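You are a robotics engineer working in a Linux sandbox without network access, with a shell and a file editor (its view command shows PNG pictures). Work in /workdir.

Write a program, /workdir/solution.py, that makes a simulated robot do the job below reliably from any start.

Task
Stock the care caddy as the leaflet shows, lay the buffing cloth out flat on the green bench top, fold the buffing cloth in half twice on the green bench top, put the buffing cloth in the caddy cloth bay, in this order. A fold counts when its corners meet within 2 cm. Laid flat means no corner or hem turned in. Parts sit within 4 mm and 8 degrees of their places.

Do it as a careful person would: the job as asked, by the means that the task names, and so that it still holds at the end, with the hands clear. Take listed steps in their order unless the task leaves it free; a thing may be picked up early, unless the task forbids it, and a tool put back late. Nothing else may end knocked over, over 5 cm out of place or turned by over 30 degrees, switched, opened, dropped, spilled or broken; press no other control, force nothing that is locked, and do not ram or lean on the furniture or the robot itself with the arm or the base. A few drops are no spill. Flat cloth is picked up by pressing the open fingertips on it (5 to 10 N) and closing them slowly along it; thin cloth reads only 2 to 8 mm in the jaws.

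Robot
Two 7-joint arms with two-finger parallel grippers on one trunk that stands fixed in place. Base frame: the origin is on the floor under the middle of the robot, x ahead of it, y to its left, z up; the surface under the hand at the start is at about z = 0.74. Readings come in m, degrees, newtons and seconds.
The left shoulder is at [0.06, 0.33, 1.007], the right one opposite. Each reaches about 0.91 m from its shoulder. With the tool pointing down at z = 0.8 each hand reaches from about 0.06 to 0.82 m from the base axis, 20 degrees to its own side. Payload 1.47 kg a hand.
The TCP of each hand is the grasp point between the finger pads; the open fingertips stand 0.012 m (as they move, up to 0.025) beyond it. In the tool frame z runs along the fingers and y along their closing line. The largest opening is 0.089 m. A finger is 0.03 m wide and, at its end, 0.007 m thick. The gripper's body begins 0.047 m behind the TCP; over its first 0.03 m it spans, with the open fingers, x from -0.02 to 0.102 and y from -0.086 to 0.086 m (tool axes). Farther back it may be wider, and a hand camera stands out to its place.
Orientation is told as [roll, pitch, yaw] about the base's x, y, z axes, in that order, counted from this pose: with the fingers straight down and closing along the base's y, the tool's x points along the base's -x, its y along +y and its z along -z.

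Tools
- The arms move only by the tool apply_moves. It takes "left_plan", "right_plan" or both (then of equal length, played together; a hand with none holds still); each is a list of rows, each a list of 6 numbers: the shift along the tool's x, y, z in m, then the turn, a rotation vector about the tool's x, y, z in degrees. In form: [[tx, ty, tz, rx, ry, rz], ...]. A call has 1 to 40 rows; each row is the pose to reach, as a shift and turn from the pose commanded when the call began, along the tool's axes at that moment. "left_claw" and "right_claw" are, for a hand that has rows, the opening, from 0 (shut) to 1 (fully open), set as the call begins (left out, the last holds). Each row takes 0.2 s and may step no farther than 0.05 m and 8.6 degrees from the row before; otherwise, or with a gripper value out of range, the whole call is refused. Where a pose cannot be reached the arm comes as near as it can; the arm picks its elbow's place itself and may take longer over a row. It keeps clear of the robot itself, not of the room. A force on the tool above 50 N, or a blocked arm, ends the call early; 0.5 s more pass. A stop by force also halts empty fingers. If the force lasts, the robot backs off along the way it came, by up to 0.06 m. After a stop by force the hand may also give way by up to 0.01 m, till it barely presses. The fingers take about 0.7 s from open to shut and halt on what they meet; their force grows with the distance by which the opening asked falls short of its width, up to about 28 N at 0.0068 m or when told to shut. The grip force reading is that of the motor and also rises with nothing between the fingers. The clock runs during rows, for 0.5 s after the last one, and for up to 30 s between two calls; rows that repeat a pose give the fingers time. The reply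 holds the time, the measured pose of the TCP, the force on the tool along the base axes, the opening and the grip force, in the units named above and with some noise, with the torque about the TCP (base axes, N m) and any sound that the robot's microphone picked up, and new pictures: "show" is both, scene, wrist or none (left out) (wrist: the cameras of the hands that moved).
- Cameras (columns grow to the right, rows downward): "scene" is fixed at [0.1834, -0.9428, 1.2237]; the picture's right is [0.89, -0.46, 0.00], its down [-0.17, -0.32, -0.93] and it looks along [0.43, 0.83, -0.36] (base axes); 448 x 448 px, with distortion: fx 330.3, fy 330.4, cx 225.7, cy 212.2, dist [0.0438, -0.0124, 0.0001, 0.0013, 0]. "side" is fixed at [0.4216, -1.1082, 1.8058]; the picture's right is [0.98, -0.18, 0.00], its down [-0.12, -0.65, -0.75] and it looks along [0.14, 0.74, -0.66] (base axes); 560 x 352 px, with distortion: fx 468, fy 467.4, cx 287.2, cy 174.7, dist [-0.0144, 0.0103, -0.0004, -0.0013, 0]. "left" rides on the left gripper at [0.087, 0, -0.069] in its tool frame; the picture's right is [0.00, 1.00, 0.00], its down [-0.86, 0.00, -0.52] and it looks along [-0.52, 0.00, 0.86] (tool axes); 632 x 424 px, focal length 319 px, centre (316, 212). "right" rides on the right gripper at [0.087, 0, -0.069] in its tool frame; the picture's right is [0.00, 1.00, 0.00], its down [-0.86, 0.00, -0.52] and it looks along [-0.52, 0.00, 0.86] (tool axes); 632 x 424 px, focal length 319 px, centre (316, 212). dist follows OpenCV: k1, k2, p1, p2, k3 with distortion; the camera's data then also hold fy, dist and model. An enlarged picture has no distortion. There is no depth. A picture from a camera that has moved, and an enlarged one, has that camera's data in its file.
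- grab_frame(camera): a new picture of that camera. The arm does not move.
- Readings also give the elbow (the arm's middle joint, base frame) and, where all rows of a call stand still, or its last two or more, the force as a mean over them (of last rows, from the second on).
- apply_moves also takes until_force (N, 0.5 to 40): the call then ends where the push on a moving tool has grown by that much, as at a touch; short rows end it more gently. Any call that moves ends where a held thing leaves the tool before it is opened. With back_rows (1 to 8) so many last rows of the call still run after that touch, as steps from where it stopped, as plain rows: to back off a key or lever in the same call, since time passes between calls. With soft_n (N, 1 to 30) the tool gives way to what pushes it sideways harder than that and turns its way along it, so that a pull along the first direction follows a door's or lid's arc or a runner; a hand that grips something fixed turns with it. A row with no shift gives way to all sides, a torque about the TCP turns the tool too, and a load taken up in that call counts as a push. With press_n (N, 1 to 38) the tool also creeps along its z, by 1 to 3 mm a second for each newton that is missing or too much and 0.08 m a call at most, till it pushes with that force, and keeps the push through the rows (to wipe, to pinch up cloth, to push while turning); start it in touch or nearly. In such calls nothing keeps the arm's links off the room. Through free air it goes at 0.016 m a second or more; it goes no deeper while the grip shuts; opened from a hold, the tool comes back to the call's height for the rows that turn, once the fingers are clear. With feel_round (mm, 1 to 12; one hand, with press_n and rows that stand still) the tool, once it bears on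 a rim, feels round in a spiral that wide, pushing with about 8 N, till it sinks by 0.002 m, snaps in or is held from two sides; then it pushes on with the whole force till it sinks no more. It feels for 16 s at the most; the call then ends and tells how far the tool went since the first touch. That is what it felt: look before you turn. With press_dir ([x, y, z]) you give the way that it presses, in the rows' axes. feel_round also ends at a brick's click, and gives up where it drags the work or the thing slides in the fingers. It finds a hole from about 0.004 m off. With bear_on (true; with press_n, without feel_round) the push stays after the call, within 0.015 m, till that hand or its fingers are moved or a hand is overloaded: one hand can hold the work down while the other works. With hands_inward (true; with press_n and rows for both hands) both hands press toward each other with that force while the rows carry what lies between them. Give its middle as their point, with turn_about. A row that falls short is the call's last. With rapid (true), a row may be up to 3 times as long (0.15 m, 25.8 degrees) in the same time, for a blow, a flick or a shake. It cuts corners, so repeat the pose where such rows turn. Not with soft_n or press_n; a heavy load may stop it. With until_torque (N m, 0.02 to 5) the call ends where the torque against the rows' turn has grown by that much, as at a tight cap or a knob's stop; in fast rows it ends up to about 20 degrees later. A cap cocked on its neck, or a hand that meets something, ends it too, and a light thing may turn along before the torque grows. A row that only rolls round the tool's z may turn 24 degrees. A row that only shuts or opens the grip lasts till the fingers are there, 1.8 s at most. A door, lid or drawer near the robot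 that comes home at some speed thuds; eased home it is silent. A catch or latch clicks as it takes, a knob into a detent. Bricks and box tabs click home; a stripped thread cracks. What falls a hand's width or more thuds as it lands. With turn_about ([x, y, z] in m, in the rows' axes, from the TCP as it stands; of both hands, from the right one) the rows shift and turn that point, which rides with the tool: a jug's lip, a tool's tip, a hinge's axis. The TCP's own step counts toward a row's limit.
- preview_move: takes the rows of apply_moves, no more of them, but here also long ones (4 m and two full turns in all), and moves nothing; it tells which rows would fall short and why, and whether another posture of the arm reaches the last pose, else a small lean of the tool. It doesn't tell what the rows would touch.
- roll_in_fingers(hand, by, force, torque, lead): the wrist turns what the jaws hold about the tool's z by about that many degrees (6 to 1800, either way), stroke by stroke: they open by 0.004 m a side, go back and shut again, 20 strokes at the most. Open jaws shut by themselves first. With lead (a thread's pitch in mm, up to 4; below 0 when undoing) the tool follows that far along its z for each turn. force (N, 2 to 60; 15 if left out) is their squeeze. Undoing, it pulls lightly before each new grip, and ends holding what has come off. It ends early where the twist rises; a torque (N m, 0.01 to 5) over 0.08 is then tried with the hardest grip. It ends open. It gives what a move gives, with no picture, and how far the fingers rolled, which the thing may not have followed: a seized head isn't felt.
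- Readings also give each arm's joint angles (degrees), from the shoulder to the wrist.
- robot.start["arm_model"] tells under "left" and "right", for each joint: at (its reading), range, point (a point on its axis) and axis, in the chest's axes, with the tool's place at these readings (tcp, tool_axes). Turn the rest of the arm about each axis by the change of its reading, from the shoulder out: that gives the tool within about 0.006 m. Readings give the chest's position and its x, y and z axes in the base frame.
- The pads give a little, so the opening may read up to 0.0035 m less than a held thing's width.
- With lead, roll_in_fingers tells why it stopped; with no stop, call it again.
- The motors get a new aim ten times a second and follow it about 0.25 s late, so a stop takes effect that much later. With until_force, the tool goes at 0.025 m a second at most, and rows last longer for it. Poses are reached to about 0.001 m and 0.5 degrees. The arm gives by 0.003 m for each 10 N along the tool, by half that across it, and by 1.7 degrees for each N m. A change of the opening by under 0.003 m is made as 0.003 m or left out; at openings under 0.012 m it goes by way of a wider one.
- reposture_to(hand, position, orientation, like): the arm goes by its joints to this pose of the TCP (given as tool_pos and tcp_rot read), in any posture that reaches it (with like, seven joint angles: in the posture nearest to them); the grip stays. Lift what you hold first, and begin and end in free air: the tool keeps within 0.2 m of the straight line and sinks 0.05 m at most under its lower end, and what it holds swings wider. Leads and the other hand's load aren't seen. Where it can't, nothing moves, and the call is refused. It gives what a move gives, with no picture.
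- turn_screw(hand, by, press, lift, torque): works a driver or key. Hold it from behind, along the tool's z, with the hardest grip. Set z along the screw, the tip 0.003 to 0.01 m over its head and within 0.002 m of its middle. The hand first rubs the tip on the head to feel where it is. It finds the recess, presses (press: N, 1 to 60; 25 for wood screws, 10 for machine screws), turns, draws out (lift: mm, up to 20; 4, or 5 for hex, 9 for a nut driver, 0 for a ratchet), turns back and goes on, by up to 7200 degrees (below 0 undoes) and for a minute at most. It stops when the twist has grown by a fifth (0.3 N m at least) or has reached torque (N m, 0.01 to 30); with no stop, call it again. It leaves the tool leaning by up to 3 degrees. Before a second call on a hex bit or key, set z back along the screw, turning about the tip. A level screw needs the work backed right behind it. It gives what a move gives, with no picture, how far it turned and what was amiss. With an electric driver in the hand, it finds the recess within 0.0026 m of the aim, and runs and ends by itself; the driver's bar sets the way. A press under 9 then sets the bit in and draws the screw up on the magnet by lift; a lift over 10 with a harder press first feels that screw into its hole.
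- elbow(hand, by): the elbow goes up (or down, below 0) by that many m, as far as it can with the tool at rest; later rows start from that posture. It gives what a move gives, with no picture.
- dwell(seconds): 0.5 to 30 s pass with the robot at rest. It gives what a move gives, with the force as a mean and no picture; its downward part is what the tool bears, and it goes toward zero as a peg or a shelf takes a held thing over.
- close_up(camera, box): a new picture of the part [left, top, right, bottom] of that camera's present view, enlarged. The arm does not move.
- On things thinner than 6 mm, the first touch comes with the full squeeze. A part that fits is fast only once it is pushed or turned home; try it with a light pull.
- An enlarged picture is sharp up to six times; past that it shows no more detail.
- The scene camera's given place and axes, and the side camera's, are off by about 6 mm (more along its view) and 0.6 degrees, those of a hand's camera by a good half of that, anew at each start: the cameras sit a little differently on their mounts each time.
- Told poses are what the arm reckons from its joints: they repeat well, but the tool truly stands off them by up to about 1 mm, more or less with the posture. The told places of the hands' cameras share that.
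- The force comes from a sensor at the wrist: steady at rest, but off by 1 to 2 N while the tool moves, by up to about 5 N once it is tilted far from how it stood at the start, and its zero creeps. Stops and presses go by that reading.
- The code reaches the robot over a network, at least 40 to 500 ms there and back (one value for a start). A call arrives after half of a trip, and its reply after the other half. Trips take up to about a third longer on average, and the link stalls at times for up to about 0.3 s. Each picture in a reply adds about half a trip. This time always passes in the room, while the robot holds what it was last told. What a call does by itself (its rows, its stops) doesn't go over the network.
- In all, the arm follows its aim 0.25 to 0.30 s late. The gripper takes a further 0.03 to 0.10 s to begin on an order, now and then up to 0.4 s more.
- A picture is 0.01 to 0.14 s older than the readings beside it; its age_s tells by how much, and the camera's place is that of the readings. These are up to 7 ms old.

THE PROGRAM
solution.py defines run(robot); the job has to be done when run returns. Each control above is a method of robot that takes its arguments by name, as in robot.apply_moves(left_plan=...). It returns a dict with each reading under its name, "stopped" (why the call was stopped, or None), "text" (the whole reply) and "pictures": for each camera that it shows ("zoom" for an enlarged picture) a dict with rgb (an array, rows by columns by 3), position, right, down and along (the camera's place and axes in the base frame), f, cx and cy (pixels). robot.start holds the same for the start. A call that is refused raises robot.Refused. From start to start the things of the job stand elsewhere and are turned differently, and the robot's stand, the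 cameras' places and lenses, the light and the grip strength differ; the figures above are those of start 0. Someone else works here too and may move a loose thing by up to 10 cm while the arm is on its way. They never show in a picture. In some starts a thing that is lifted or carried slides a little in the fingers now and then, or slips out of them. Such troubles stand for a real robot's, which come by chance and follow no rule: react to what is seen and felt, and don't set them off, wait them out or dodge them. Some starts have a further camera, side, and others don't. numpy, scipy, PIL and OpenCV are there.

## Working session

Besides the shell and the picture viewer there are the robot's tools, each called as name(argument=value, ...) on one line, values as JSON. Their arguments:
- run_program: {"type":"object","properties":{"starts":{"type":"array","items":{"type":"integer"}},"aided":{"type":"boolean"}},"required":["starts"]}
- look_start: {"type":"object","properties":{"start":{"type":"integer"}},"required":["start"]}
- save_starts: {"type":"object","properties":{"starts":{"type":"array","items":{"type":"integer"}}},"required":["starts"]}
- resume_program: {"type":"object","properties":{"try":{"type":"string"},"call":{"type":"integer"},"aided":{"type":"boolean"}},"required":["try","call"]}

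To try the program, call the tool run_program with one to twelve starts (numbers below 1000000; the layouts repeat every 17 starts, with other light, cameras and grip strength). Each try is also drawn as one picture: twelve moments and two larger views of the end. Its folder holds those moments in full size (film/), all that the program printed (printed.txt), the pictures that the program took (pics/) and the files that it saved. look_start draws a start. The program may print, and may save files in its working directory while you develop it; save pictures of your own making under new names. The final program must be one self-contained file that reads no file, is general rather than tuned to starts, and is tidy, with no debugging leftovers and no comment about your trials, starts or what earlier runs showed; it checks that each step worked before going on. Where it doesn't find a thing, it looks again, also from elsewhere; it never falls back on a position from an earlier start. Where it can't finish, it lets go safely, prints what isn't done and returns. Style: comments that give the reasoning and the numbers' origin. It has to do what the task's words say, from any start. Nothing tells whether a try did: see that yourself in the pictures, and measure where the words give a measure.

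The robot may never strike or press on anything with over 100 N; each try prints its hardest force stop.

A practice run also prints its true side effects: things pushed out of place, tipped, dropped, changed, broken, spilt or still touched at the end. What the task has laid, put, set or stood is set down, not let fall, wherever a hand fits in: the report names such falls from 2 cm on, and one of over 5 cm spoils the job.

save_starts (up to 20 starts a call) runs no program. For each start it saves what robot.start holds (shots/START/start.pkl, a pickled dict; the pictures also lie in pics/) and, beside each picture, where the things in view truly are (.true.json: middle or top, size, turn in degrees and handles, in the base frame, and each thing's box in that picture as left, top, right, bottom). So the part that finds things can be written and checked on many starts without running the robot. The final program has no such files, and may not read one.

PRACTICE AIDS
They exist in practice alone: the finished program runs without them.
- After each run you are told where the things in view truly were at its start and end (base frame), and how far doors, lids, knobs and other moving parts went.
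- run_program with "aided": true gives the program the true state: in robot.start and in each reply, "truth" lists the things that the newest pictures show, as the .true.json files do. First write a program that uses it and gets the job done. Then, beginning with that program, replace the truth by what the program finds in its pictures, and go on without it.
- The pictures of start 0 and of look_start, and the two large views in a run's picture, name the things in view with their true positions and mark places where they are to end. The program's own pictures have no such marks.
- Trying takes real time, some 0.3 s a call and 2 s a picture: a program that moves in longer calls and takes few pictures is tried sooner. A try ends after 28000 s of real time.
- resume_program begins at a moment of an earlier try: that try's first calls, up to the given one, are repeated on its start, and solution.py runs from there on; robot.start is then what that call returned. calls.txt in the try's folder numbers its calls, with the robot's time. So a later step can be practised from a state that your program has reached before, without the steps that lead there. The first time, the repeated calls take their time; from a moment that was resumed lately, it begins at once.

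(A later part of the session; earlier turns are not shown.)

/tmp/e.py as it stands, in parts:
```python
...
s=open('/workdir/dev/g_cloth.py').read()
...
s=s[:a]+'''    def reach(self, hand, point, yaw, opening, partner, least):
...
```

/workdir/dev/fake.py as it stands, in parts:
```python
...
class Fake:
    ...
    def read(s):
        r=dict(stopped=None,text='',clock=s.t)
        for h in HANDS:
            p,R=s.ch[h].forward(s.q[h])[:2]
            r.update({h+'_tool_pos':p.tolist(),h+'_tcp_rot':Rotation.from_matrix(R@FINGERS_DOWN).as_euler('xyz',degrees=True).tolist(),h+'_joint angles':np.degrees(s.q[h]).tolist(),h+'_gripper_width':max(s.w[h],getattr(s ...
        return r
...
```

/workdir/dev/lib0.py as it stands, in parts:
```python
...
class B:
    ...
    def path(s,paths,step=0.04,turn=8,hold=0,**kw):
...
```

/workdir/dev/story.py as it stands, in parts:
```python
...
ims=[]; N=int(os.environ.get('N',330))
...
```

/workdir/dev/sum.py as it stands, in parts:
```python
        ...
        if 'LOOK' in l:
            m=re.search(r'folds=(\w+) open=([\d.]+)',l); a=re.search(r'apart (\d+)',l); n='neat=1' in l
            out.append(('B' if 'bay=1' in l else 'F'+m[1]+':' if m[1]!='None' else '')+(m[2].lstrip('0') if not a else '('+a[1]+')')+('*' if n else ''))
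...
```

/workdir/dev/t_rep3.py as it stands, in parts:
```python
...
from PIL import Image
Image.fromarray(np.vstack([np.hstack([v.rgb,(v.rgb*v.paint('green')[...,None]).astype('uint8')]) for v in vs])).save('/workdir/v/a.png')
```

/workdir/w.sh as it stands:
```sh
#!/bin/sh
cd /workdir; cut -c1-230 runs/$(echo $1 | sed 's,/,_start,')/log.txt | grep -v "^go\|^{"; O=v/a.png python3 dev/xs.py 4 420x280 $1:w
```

```bash
cd /workdir && ls runs/117_start102/pics | sed -n 1,6p; ls runs/117_start102 | head; cat dev/story.py; cat > dev/m2.py <<'EOF'
import sys,glob,re,cv2,numpy as np,os
# montage of LOOK pictures matching a regex
run,pat=sys.argv[1],sys.argv[2]; N=int(os.environ.get('N',300)); C=int(os.environ.get('C',6)); ims=[]
for d in sorted(glob.glob(f'/workdir/runs/{run}_*'),key=lambda s:int(s.split('start')[1])):
    L=open(d+'/log.txt').read().split('\n'); prev=None
    for l in L:
        if 'LOOK' not in l: continue
        n=int(l.split()[0][1:])
        if re.search(pat,l):
            fs=sorted(f for f in glob.glob(d+'/pics/*zoom*.png') if int(os.path.basename(f).split('_')[0])<=n+int(os.environ.get('OFF',0)))
            im=cv2.imread(fs[-1]); s=N/max(im.shape[:2]); im=cv2.resize(im,None,fx=s,fy=s,interpolation=cv2.INTER_AREA)
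            b=np.zeros((N,N,3),np.uint8); b[:im.shape[0],:im.shape[1]]=im[:N,:N]
            a=re.search(r'apart (\d+)',l); cv2.putText(b,f"{d.split('start')[1]}#{n} {a[1] if a else ''}",(3,14),0,0.5,(0,0,255),2); ims.append(b)
while len(ims)%C: ims.append(np.zeros((N,N,3),np.uint8))
cv2.imwrite('/workdir/v/a.png',np.vstack([np.hstack(ims[i:i+C]) for i in range(0,len(ims),C)]))
EOF
python3 dev/m2.py 117 'folds=2'
```

```text
000_left.json
000_left.png
000_right.json
000_right.png
000_scene.json
000_scene.png
calls.txt
film
film.png
log.txt
p000l.pkl
p000r.pkl
p007r.pkl
p009r.pkl
p011r.pkl
p013r.pkl
# story.py RUN_startS [from [to]]: top views and side snapshots in order
exec(open('/workdir/dev/ld.py').read())
import os
ims=[]; N=int(os.environ.get('N',330))
for spec in sys.argv[1:]:
    run,*r=spec.split(':'); lo=int(r[0]) if r and r[0] else 0; hi=int(r[1]) if len(r)>1 else 9999
    run=run.replace('/','_start')
    fs=sorted(glob.glob(f'runs/{run}/p*[rl].pkl')+([] if os.environ.get('TOP') else glob.glob(f'runs/{run}/x*.pkl')),key=lambda f:int(os.path.basename(f)[1:4]))
    for f in fs:
        b=os.path.basename(f); n=int(b[1:4])
        if not lo<=n<=hi: continue
        if b[0]=='x':
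            im=pickle.load(open(f,'rb'))['pic']['rgb'][:,:,::-1]; h,w=im.shape[:2]; im=np.ascontiguousarray(im[:,max(w-h,0)//2:max(w-h,0)//2+h])
        else:
            d=pickle.load(open(f,'rb'))
            if d['who'] not in ('look','enlarged') or d['pic']['f']<345: continue
            v=load(f); o=outline_of(v)
            if o is None: continue
            im=draw_outline(v,o,d['truth'].get('buffing cloth',{}).get('own_corners'),size=N,span=max(0.25,np.ptp(o.points,axis=0).max()+0.07))
        im=cv2.resize(im,(N,N),interpolation=cv2.INTER_AREA); cv2.putText(im,run.split('start')[1]+' '+b[1:-4],(4,16),0,0.5,(255,255,255),2); ims.append(im)
montage(ims,min(1980//N,len(ims)),size=(N,N)); print(len(ims))
```

View /workdir/v/a.png

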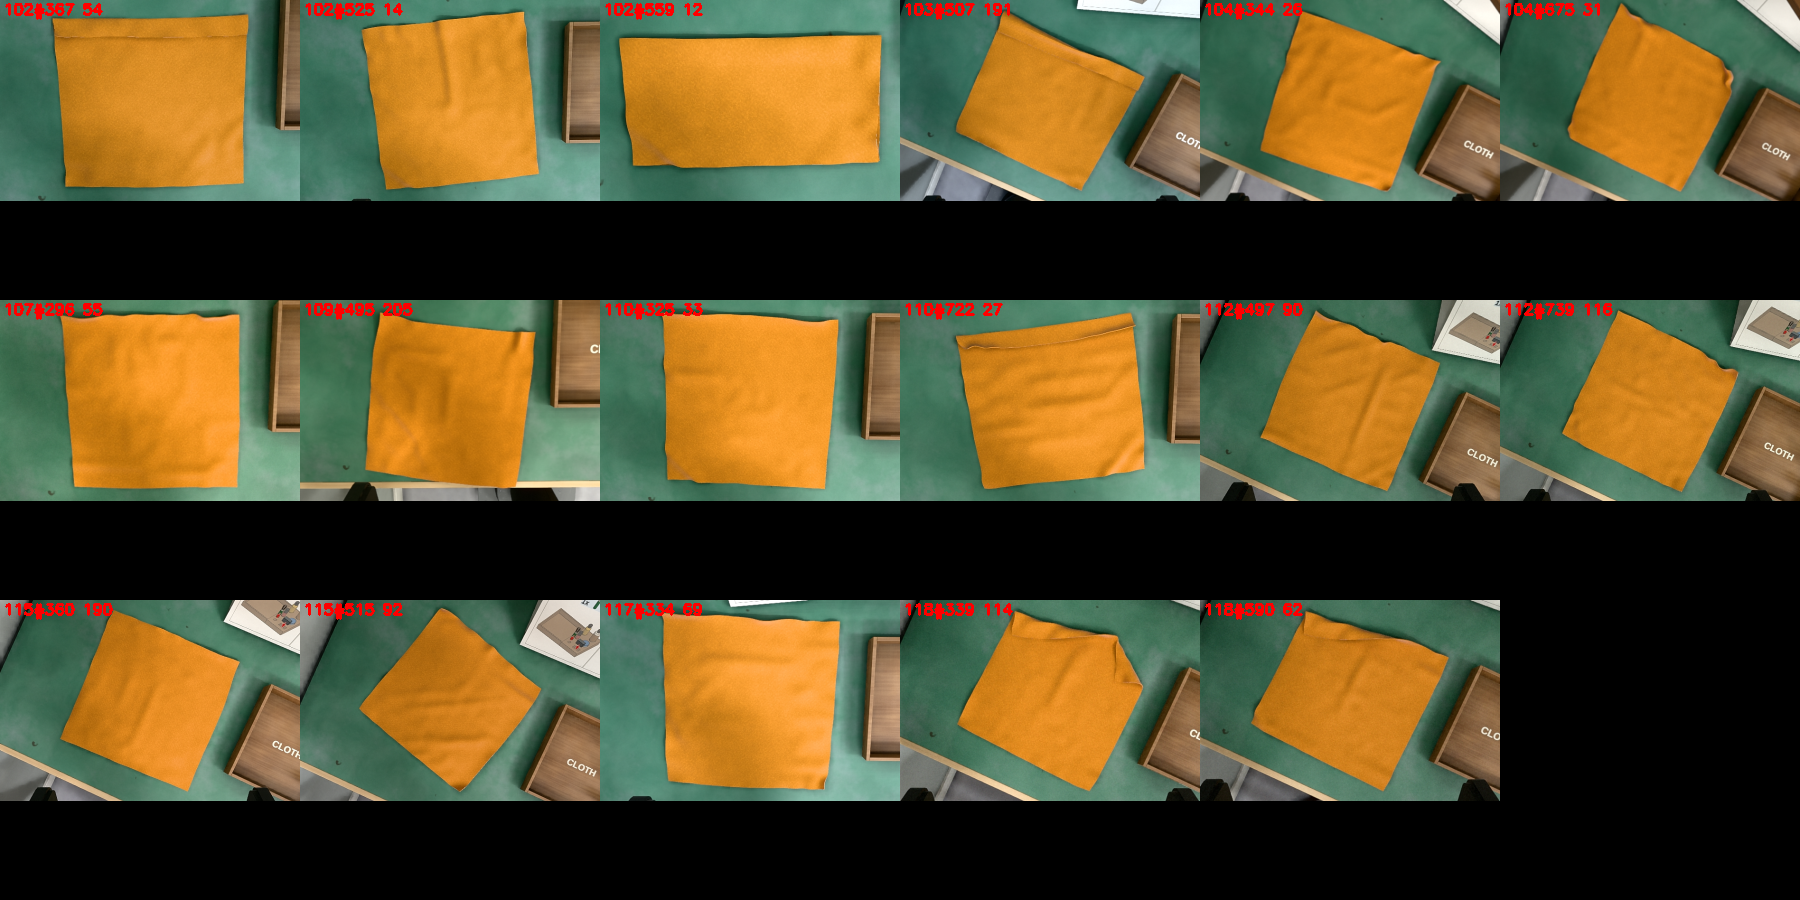

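```bash
cd /workdir && cat > dev/specs.sh <<'EOF'
#!/bin/bash
# specs.sh RUN regex
for d in $(ls -d /workdir/runs/$1_start* | sort -V); do grep LOOK $d/log.txt | grep -E "$2" | awk -v s=${d##*start} -v r=$1 '{n=substr($1,2); printf "%s/%s:%d:%d ", r,s,n-1,n}'; done
EOF
chmod +x dev/specs.sh; N=330 TOP=1 python3 dev/story.py $(dev/specs.sh 117 folds=2)
```

```text
17
```

View /workdir/v/a.png

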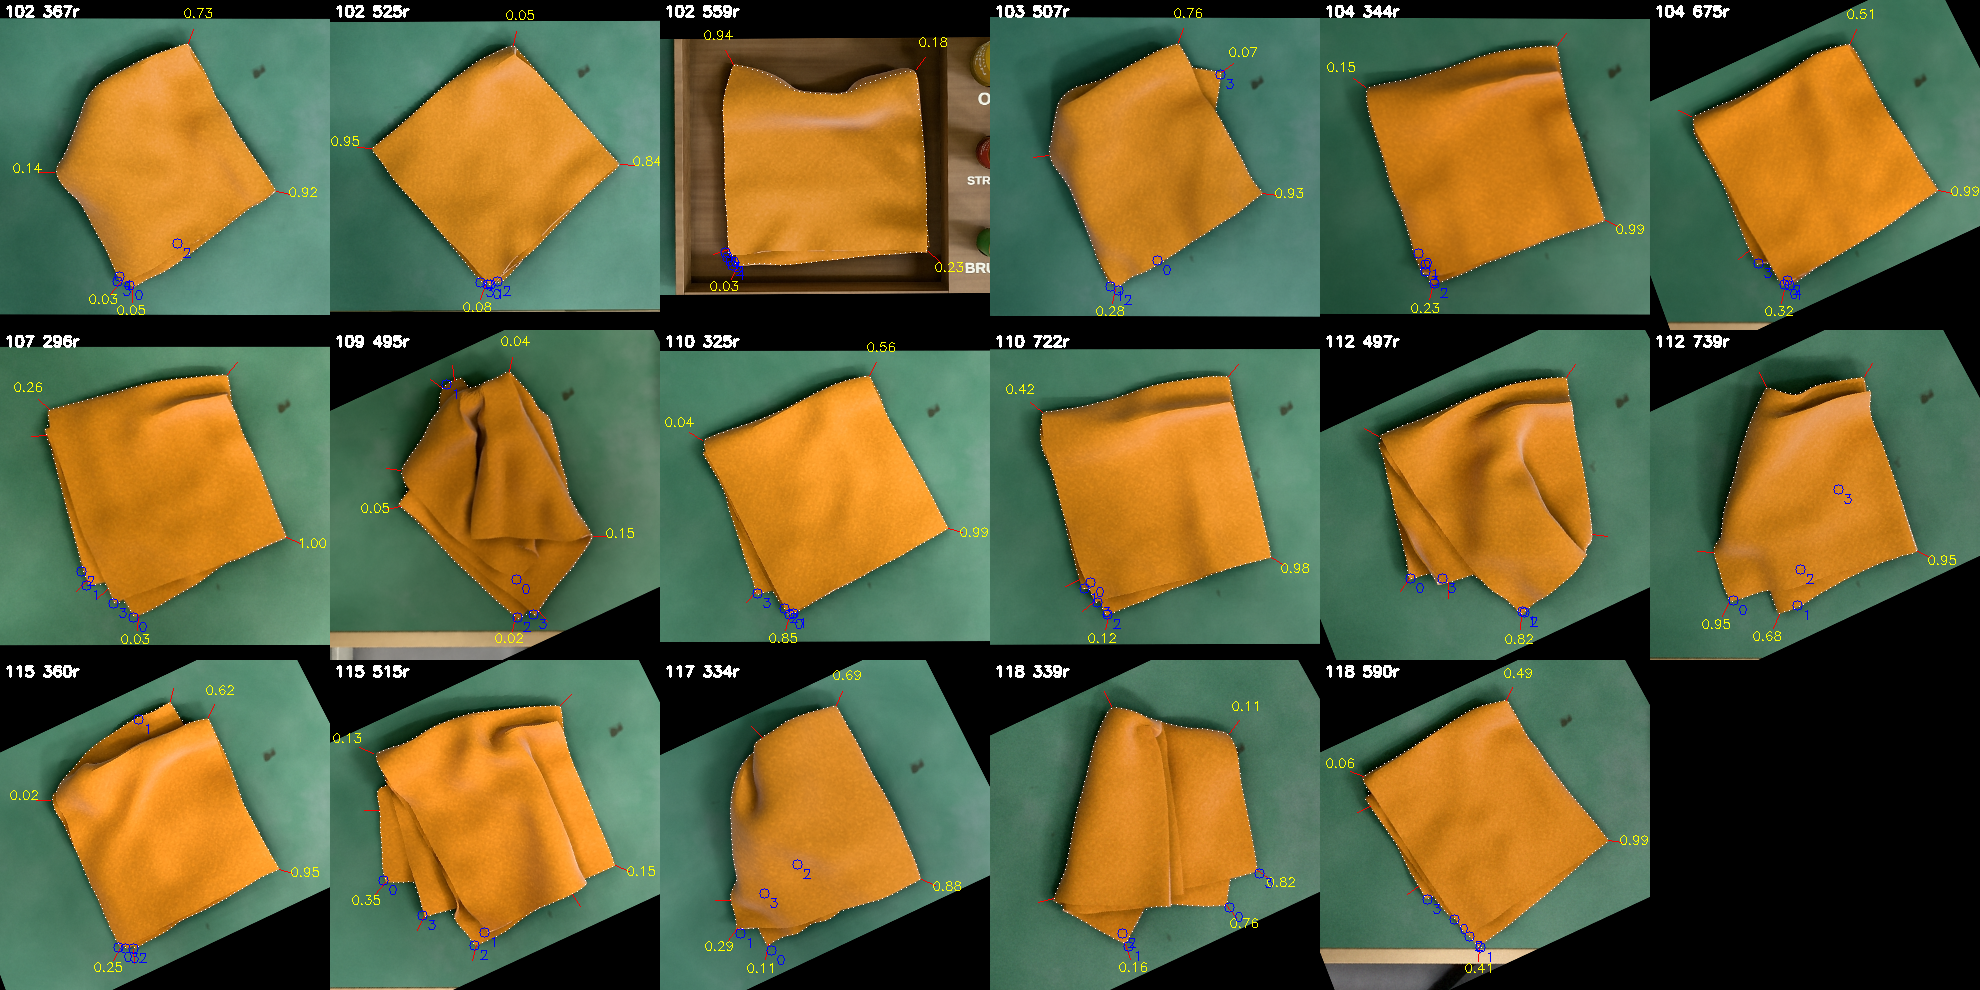

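```bash
cd /workdir && for r in $(ls runs | cut -d_ -f1 | sort -u); do o=$(cat runs/${r}_*/log.txt 2>/dev/null | grep 'LOOK folds=2' | grep -v 'bay=1' | grep -o 'apart [0-9]*' | cut -d' ' -f2 | tr '\n' ' '); o1=$(cat runs/${r}_*/log.txt 2>/dev/null | grep 'LOOK folds=1' | grep -o 'apart [0-9]*' | cut -d' ' -f2 | tr '\n' ' '); [ -n "$o$o1" ] && echo "$r $(stat -c %y $(ls -d runs/${r}_* | head -1) | cut -c6-16) F1: $o1 | F2: $o"; done | cut -c1-200; ls -d dev_bak*; grep -n "def fold" dev_bak*/g_cloth.py
```

```text
056 12-26 03:09 F1: 7  | F2: 39 26 
057 12-26 03:11 F1: 7  | F2: 223 
059 12-26 03:16 F1: 7  | F2: 193 
060 12-26 03:18 F1: 7  | F2: 9 
061 12-26 03:23 F1:  | F2: 9 21 
062 12-26 03:27 F1:  | F2: 21 15 16 
063 12-26 03:30 F1:  | F2: 9 32 
064 12-26 03:37 F1:  | F2: 9 12 
065 12-26 03:40 F1:  | F2: 9 24 
066 12-26 03:41 F1:  | F2: 9 
067 12-26 03:45 F1: 7 22  | F2: 
068 12-26 03:59 F1: 6  | F2: 14 47 
069 12-26 04:03 F1:  | F2: 14 168 
070 12-26 04:05 F1:  | F2: 14 58 
071 12-26 04:08 F1:  | F2: 14 25 
072 12-26 04:10 F1:  | F2: 9 106 
073 12-26 04:13 F1:  | F2: 9 197 
074 12-26 04:16 F1:  | F2: 9 109 
075 12-26 04:18 F1:  | F2: 9 27 
076 12-26 04:20 F1:  | F2: 14 169 
077 12-26 04:24 F1:  | F2: 9 12 
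078 12-26 04:24 F1:  | F2: 14 
079 12-26 04:26 F1:  | F2: 9 15 
080 12-26 04:29 F1:  | F2: 14 12 
081 12-26 04:34 F1:  | F2: 9 14 
082 12-26 04:36 F1:  | F2: 14 30 
083 12-26 05:03 F1: 36 28 19 19 33 9 9 26 32  | F2: 145 119 120 88 18 42 42 55 180 179 174 11 16 51 46 
084 12-26 05:27 F1: 7 27  | F2: 
085 12-26 05:30 F1: 7  | F2: 72 
086 12-26 05:52 F1:  | F2: 11 82 
087 12-26 06:01 F1: 66 27  | F2: 
088 12-26 06:03 F1: 17 11  | F2: 
089 12-26 06:06 F1: 11  | F2: 28 
090 12-26 06:08 F1: 11  | F2: 64 
091 12-26 06:10 F1: 11  | F2: 35 
092 12-26 06:11 F1: 11  | F2: 25 
093 12-26 06:12 F1: 11  | F2: 25 
094 12-26 06:14 F1: 11  | F2: 33 
095 12-26 06:16 F1: 11  | F2: 20 
096 12-26 06:18 F1: 11 16  | F2: 
097 12-26 06:19 F1: 11 14  | F2: 
098 12-26 07:13 F1: 23 23 23 11 12 20 25 18 23 19 11 22 11  | F2: 24 23 22 21 78 
100 12-26 09:00 F1: 26 26 14 9 17  | F2: 110 79 221 
101 12-26 09:50 F1: 23 31 31 32 14 27 22 15 21 47 29 18 21 18 19 27 15 20 17 16 13 17 14 29 29 27 27 28  | F2: 121 71 
102 12-26 10:23 F1: 9 9  | F2: 46 
103 12-26 10:29 F1: 9  | F2: 204 
104 12-26 10:35 F1: 9  | F2: 244 
105 12-26 10:37 F1: 9  | F2: 55 
106 12-26 10:40 F1: 9  | F2: 72 
107 12-26 10:52 F1: 9 9  | F2: 33 
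108 12-26 10:57 F1: 9  | F2: 44 
109 12-26 11:00 F1: 9  | F2: 30 
110 12-26 11:03 F1: 9  | F2: 30 
111 12-26 11:07 F1: 9  | F2: 90 
112 12-26 11:13 F1: 9  | F2: 41 
113 12-26 11:20 F1: 9  | F2: 15 
114 12-26 11:35 F1: 8 9 9 9 13 13 13 13 13 14 27 26 29 30 31 5 5 9 9 9 11 12 10 9 10 11 10 9  | F2: 24 19 33 26 32 
115 12-26 12:07 F1: 9  | F2: 12 
116 12-26 12:15 F1: 9  | F2: 14 
117 12-26 13:01 F1: 11 3 6 13 22 203 200 200 6 13 27 5 13 7 14 33 33 33 27 27 27 7 20 19 4 5  | F2: 54 14 191 26 31 55 205 33 27 90 116 190 92 69 114 62 
dev_bak1
dev_bak10
dev_bak11
dev_bak12
dev_bak13
dev_bak14
dev_bak15
dev_bak16
dev_bak17
dev_bak2
dev_bak3
dev_bak4
dev_bak5
dev_bak6
dev_bak7
dev_bak8
dev_bak9
dev_bak10/g_cloth.py:402:    def fold_first(self, outline):
dev_bak10/g_cloth.py:429:    def fold_again(self, outline):
dev_bak11/g_cloth.py:566:    def fold_points(self, hem, goal, taken, layers):
dev_bak11/g_cloth.py:574:    def fold(self, plan, ways, taken, outline):
dev_bak11/g_cloth.py:583:    def fold_first(self, outline):
dev_bak11/g_cloth.py:601:    def fold_again(self, outline):
dev_bak12/g_cloth.py:608:    def fold_points(self, hem, goal, taken, layers):
dev_bak12/g_cloth.py:616:    def fold(self, plan, ways, taken, outline):
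dev_bak12/g_cloth.py:625:    def fold_first(self, outline):
dev_bak12/g_cloth.py:643:    def fold_again(self, outline):
dev_bak13/g_cloth.py:608:    def fold_points(self, hem, goal, taken, layers):
dev_bak13/g_cloth.py:616:    def fold(self, plan, ways, taken, outline):
dev_bak13/g_cloth.py:625:    def fold_first(self, outline):
dev_bak13/g_cloth.py:643:    def fold_again(self, outline):
dev_bak14/g_cloth.py:668:    def fold_points(self, hem, goal, taken, layers):
dev_bak14/g_cloth.py:676:    def fold(self, plan, ways, taken, outline):
dev_bak14/g_cloth.py:700:    def fold_first(self, outline):
dev_bak14/g_cloth.py:718:    def fold_again(self, outline):
dev_bak15/g_cloth.py:691:    def fold_points(self, left, right, bite, combed):
dev_bak15/g_cloth.py:705:    def fold(self, outline):
dev_bak16/g_cloth.py:720:    def fold_points(self, left, right, bite):
dev_bak16/g_cloth.py:734:    def fold(self, outline):
dev_bak17/g_cloth.py:713:    def fold(self, outline):
dev_bak17/g_cloth.py:737:    def fold_again(self, outline):
dev_bak2/g_cloth.py:277:    def fold_points(self, start, end, rise=0.4):
dev_bak5/g_cloth.py:406:    def fold(self, outline):
dev_bak6/g_cloth.py:406:    def fold(self, outline):
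dev_bak7/g_cloth.py:401:    def fold_points(hem, target, taken, bite):
dev_bak7/g_cloth.py:410:    def fold(self, outline):
dev_bak8/g_cloth.py:399:    def fold_first(self, outline):
dev_bak8/g_cloth.py:427:    def fold_again(self, outline):
dev_bak9/g_cloth.py:402:    def fold_first(self, outline):
dev_bak9/g_cloth.py:429:    def fold_again(self, outline):
```

```bash
cd /workdir && sed -n 668,750p dev_bak14/g_cloth.py; sed -n 720,775p dev_bak16/g_cloth.py
```

```text
    def fold_points(self, hem, goal, taken, layers):
        """Where the fingertips go that take so much at a point of an edge, and lay that point on the goal."""
        way, height = unit(goal - hem), 0.010 + 0.004 * layers
        start, end = at(hem + taken * way, BENCH), at(goal - taken * way, BENCH)
        # An arc of this height keeps the half that is turned over just slack, so that the other half lies still.
        arc = [start + part * (end - start) + 0.357 * np.linalg.norm(end - start) * UP for part in (0.35, 0.65)]
        return [self.scoop_point(hem, way, taken), *arc, end + height * UP, end + (taken + 0.008) * way + (height - 0.002) * UP]

    def fold(self, plan, ways, taken, outline):
        rig, paths, way = self.rig, plan[0], unit(sum(ways.values()))
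        if not self.scoop(plan, ways, taken, 2 ** self.folds):
            return
        rig.prepare(part_of(paths, 2, None))
        if self.folds:
            # The jaws read alike on a pleat of the upper layer and on both layers upright. So the
            # end is raised a little first: the bench has to show where it lay.
            (hand, path), = paths.items()
            pose, lay = rig.pose(hand), self.fingertip(hand) - (taken - 0.014) * way
            self.carry({hand: [(pose[0] + 0.03 * way + 0.045 * UP, pose[1])]})
            view = hand_view(rig, hand)
            pixels = view.project(np.array([lay + along * way + across * np.cross(UP, way)
                                            for along in np.linspace(-0.006, 0.006, 5) for across in np.linspace(-0.025, 0.025, 11)]))
            left = view.sample(Outline.orange(view).astype(np.float32), pixels).mean()
            self.debug("raised", [hand], (left,))
            if left > self.variant("left", 0.5):
                self.carry({hand: [(pose[0] + 0.004 * UP, pose[1])]})
                return self.undo(ways, taken)
        self.moved(outline.centre + SIDE / 4 * way)
        self.folds, self.spines = self.folds + 1, self.spines[:self.folds] + [-way]
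        self.carry(part_of(paths, 2, -1))
        self.unroll(paths, pat=True)

    def fold_first(self, outline):
        """Both hands take a hem by its corners and lay it on the opposite one; the near hem, if they can."""
        corners, taken = outline.quadrangle()[0], 0.028
        for i in np.argsort(outline.middles()[:, 0]):
            ends = corners[np.array([(i, i - 1, i + 1), (i - 1, i, i - 2)]) % 4]
            routes, ways = {}, {}
            for hand, (corner, other, goal) in zip(HANDS, sorted(ends, key=lambda end: -end[0] @ heading(75))):
                # The fingers stand 2 mm within the side, and end 1.5 mm farther in: a taut hem would not lie down.
                points = self.fold_points(corner + 0.017 * unit(other - corner), goal + 0.0185 * unit(other - corner), taken, 1)
                ways[hand] = unit(goal - corner)
                routes[hand] = self.routes(hand, points, bearing(ways[hand]), openings=(taken + self.BESIDE, 0.02))
            plan = self.plan(routes)
            if plan is not None:
                self.debug("fold", [], (bearing(ways["left"]) / 1e3,))
                self.fold(plan, ways, taken, outline)
                return True
        return False

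    def fold_again(self, outline):
        """One hand takes an end of the strip and lays it on the other end: the right on the left, so that the
        fold faces the caddy. It takes hold nearer to the loose corners than to the first fold, which is stiffer."""
        middles, taken = outline.middles() - self.variant("along", 0.008) * self.spines[0], self.variant("taken2", 0.032)
        ends = sorted(max(middles[0::2], middles[1::2], key=lambda e: np.linalg.norm(e[0] - e[1])), key=lambda p: p[1])
        for hem, goal in (ends, ends[::-1]):
            way = unit(goal - hem)
            # The bend round two layers takes up some of the length.
            points = self.fold_points(hem, goal + self.variant("over", 0.008) * way, taken, 2)
            plan = self.plan_for_one(points, bearing(way), openings=(taken + self.BESIDE, 0.02))
            if plan is not None:
                self.debug("again", [], hem, (len(plan[0].get("left", ())) / 1e3,))
                self.fold(plan, dict.fromkeys(plan[0], way), taken, outline)
                return True
        return False

    def put_away(self, outline):
        """Lift the folded cloth by a deep bite at a fold, the last one if it can be, which wraps all the layers. Hanging,
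        they fan out. So their hems are drawn over the caddy's rim, which combs them together, and trailed into the bay.
        It comes in from the front, where the opening hand stays clear of the bottles."""
        self.bench.check_caddy()
        caddy, corners, middles = self.bench.caddy, outline.quadrangle()[0], outline.middles()
        bay, way = caddy.point(Caddy.BAY, Caddy.BAY_FLOOR), heading(np.degrees(caddy.pose[2]))
        taken = self.variant("taken3", 0.055)
        rim, end, hanging = at(bay - Caddy.BAY_HALF * way, Caddy.TOP), bay + (SIDE / 4 - taken) * way, SIDE / 2 - taken
        comb = rim + (hanging - self.variant("lap", 0.015)) * UP
        # At the end of its reach, the hand cannot open with both fingertips down.
        for spine, (spread, raised) in itertools.product(self.spines[::-1], ((taken, 0), (0.025, 0.006))):
            i = np.argmax(middles @ spine)
            edge, out = at(middles[i], BENCH), unit(np.cross(corners[i] - corners[i - 1], UP))
            points = [self.scoop_point(edge, -out, taken), edge - (taken + 0.02) * out + 0.06 * UP,
                      edge - (taken + 0.06) * out + (hanging + 0.045) * UP, comb - 0.05 * way, comb + 0.04 * way,
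                      rim + (hanging + 0.003) * (0.8 * way + 0.6 * UP), end - 0.015 * way + 0.045 * UP, end + spread / 2 * way + raised * UP]
    def fold_points(self, left, right, bite):
        """Where the fingertips go that pinch at these points. They lift the cloth till both halves hang, draw these up
        over the bench's edge, which combs them together, and trail them down. Then the fold faces away from the robot."""
        hanging, half = (SIDE - bite) / 2, np.linalg.norm(left - right) / 2
        high, end = hanging + 0.03, self.near + hanging + 0.015
        if self.folds:      # the stiff lower half would bulge forward, if the fingers left it room
            stages = [(self.edge, 0.026), (self.front, 0.016), (end - 0.03, 0.016), (end, 0.027), (end + bite / 2 + 0.022, 0.025)]
        else:
            stages = [(self.edge, hanging - 0.04), (end, 0.035), (end, 0.016), (end + bite / 2 + 0.022, 0.01)]
        stages = [at((x, self.right + 0.02 + half - self.aside * (x < end - 0.03)), BENCH + z) for x, z in [(self.edge, high)] + stages]
        lifted, midway = (left + right) / 2 + high * UP, unit(unit(left - right) + heading(90))
        return {hand: [point, point + high * UP, (lifted + stages[0]) / 2 + side * midway] + [stage + side * heading(90) for stage in stages]
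                for hand, point, side in zip(HANDS, (left, right), (half, -half))}

    def fold(self, outline):
        """Both hands pinch up the cloth's middle line at its ends, so each corner hangs straight below a hand."""
        middles, bite = outline.middles(), (self.BITE, self.WIDE)[self.folds]
        lines = [pair for ends in (middles[0::2], middles[1::2]) for pair in (ends, ends[::-1])]
        lines = [(a, b) for a, b in lines if (a - b)[1] > -0.05 and (not self.folds or np.linalg.norm(a - b) < 0.75 * SIDE)]
        # Across the strip the wrists have to lean apart.
        for least, ends in itertools.product((16, 20, 26) if self.folds else (0,), sorted(lines, key=lambda ends: (ends[1] - ends[0])[1])):
            line = unit(ends[0] - ends[1])
            # The fingers stand just within the sides, and right on the first fold. The half that
            # will lie beneath is given a little more, which it takes up in the bend at the fingertips.
            insets = [0.017 if not self.folds else 0.007 if side * line @ self.spines[0] > 0 else self.variant("inset2", 0.012) for side in (1, -1)]
            bias = (self.variant("bias2", 0.004) if self.folds else 0.001) * np.cross(UP, line)
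            points = self.fold_points(at(ends[0] - insets[0] * line + bias, BENCH), at(ends[1] + insets[1] * line + bias, BENCH), bite)
            turned = wrap(90 - bearing(line))
            plan = self.plan({hand: self.routes(hand, points[hand], -turned, turned, (bite, 0.02), turning=(2, 4),
                                                partner=partner - turned if least else None, least=least)
                              for hand, partner in zip(HANDS, (-90, 90))})
            if plan is None:
                continue
            paths = plan[0]
            self.debug(("fold", "again")[self.folds], [], (turned / 1e3, least / 1e3))
            if self.pinch_double(*plan, self.spines[0]) if self.folds else self.pinch(*plan, self.PRESS):
                self.moved(at(np.mean([path[-2] for path in points.values()], 0) - (0.05, 0, 0), BENCH))
                self.spines = [turn(UP, np.radians(turned)) @ spine for spine in self.spines[:self.folds]] + [heading(0)]
                self.folds += 1
                self.carry(part_of(paths, 2, -2), step=0.03)
                self.carry(part_of(paths, -2, -1))
                self.unroll(paths, pat=True)
            return True
        return False

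    def put_away(self, outline):
        """Lift the folded cloth by a deep bite at a fold, the last one if it can be, which wraps all the layers. Hanging,
        they fan out. So their hems are drawn over the caddy's rim, which combs them together, and trailed into the bay.
        It comes in from the front, where the opening hand stays clear of the bottles."""
        self.bench.check_caddy()
        caddy, corners, middles = self.bench.caddy, outline.quadrangle()[0], outline.middles()
        bay, way = caddy.point(Caddy.BAY, Caddy.BAY_FLOOR), heading(np.degrees(caddy.pose[2]))
        taken = self.variant("taken3", 0.055)
        rim, end, hanging = at(bay - Caddy.BAY_HALF * way, Caddy.TOP), bay + (SIDE / 4 - taken) * way, SIDE / 2 - taken
        comb = rim + (hanging - self.variant("lap", 0.015)) * UP
        # At the end of its reach, the hand cannot open with both fingertips down.
```

```bash
cd /workdir && N=247 TOP=1 python3 dev/story.py $(for r in 083 098 100 101 114; do dev/specs.sh $r 'folds=2' ; done) ; for r in 083 098 100 101 114; do for d in $(ls -d runs/${r}_start* | sort -V); do grep 'LOOK folds=2' $d/log.txt | awk -v s=${d##*/} '{printf "%s%s:%s ", s,$1,$NF}'; done; echo; done
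```

```text
33
083_start18#395:145 083_start18#411:119 083_start18#426:120 083_start19#233:88 083_start19#259:18 083_start20#310:42 083_start20#316:42 083_start20#343:55 083_start22#356:180 083_start22#372:179 083_start22#386:174 083_start24#482:11 083_start24#510:16 083_start28#370:51 083_start28#397:46 
098_start20#377:24 098_start20#395:23 098_start20#412:22 098_start21#409:21 098_start21#436:78 
100_start51#416:110 100_start61#364:79 100_start66#272:221 
101_start75#446:121 101_start76#483:71 
114_start85#391:24 114_start85#425:20 114_start90#385:19 114_start90#419:58 114_start92#355:33 114_start93#275:26 114_start93#310:22 114_start95#477:32 
```

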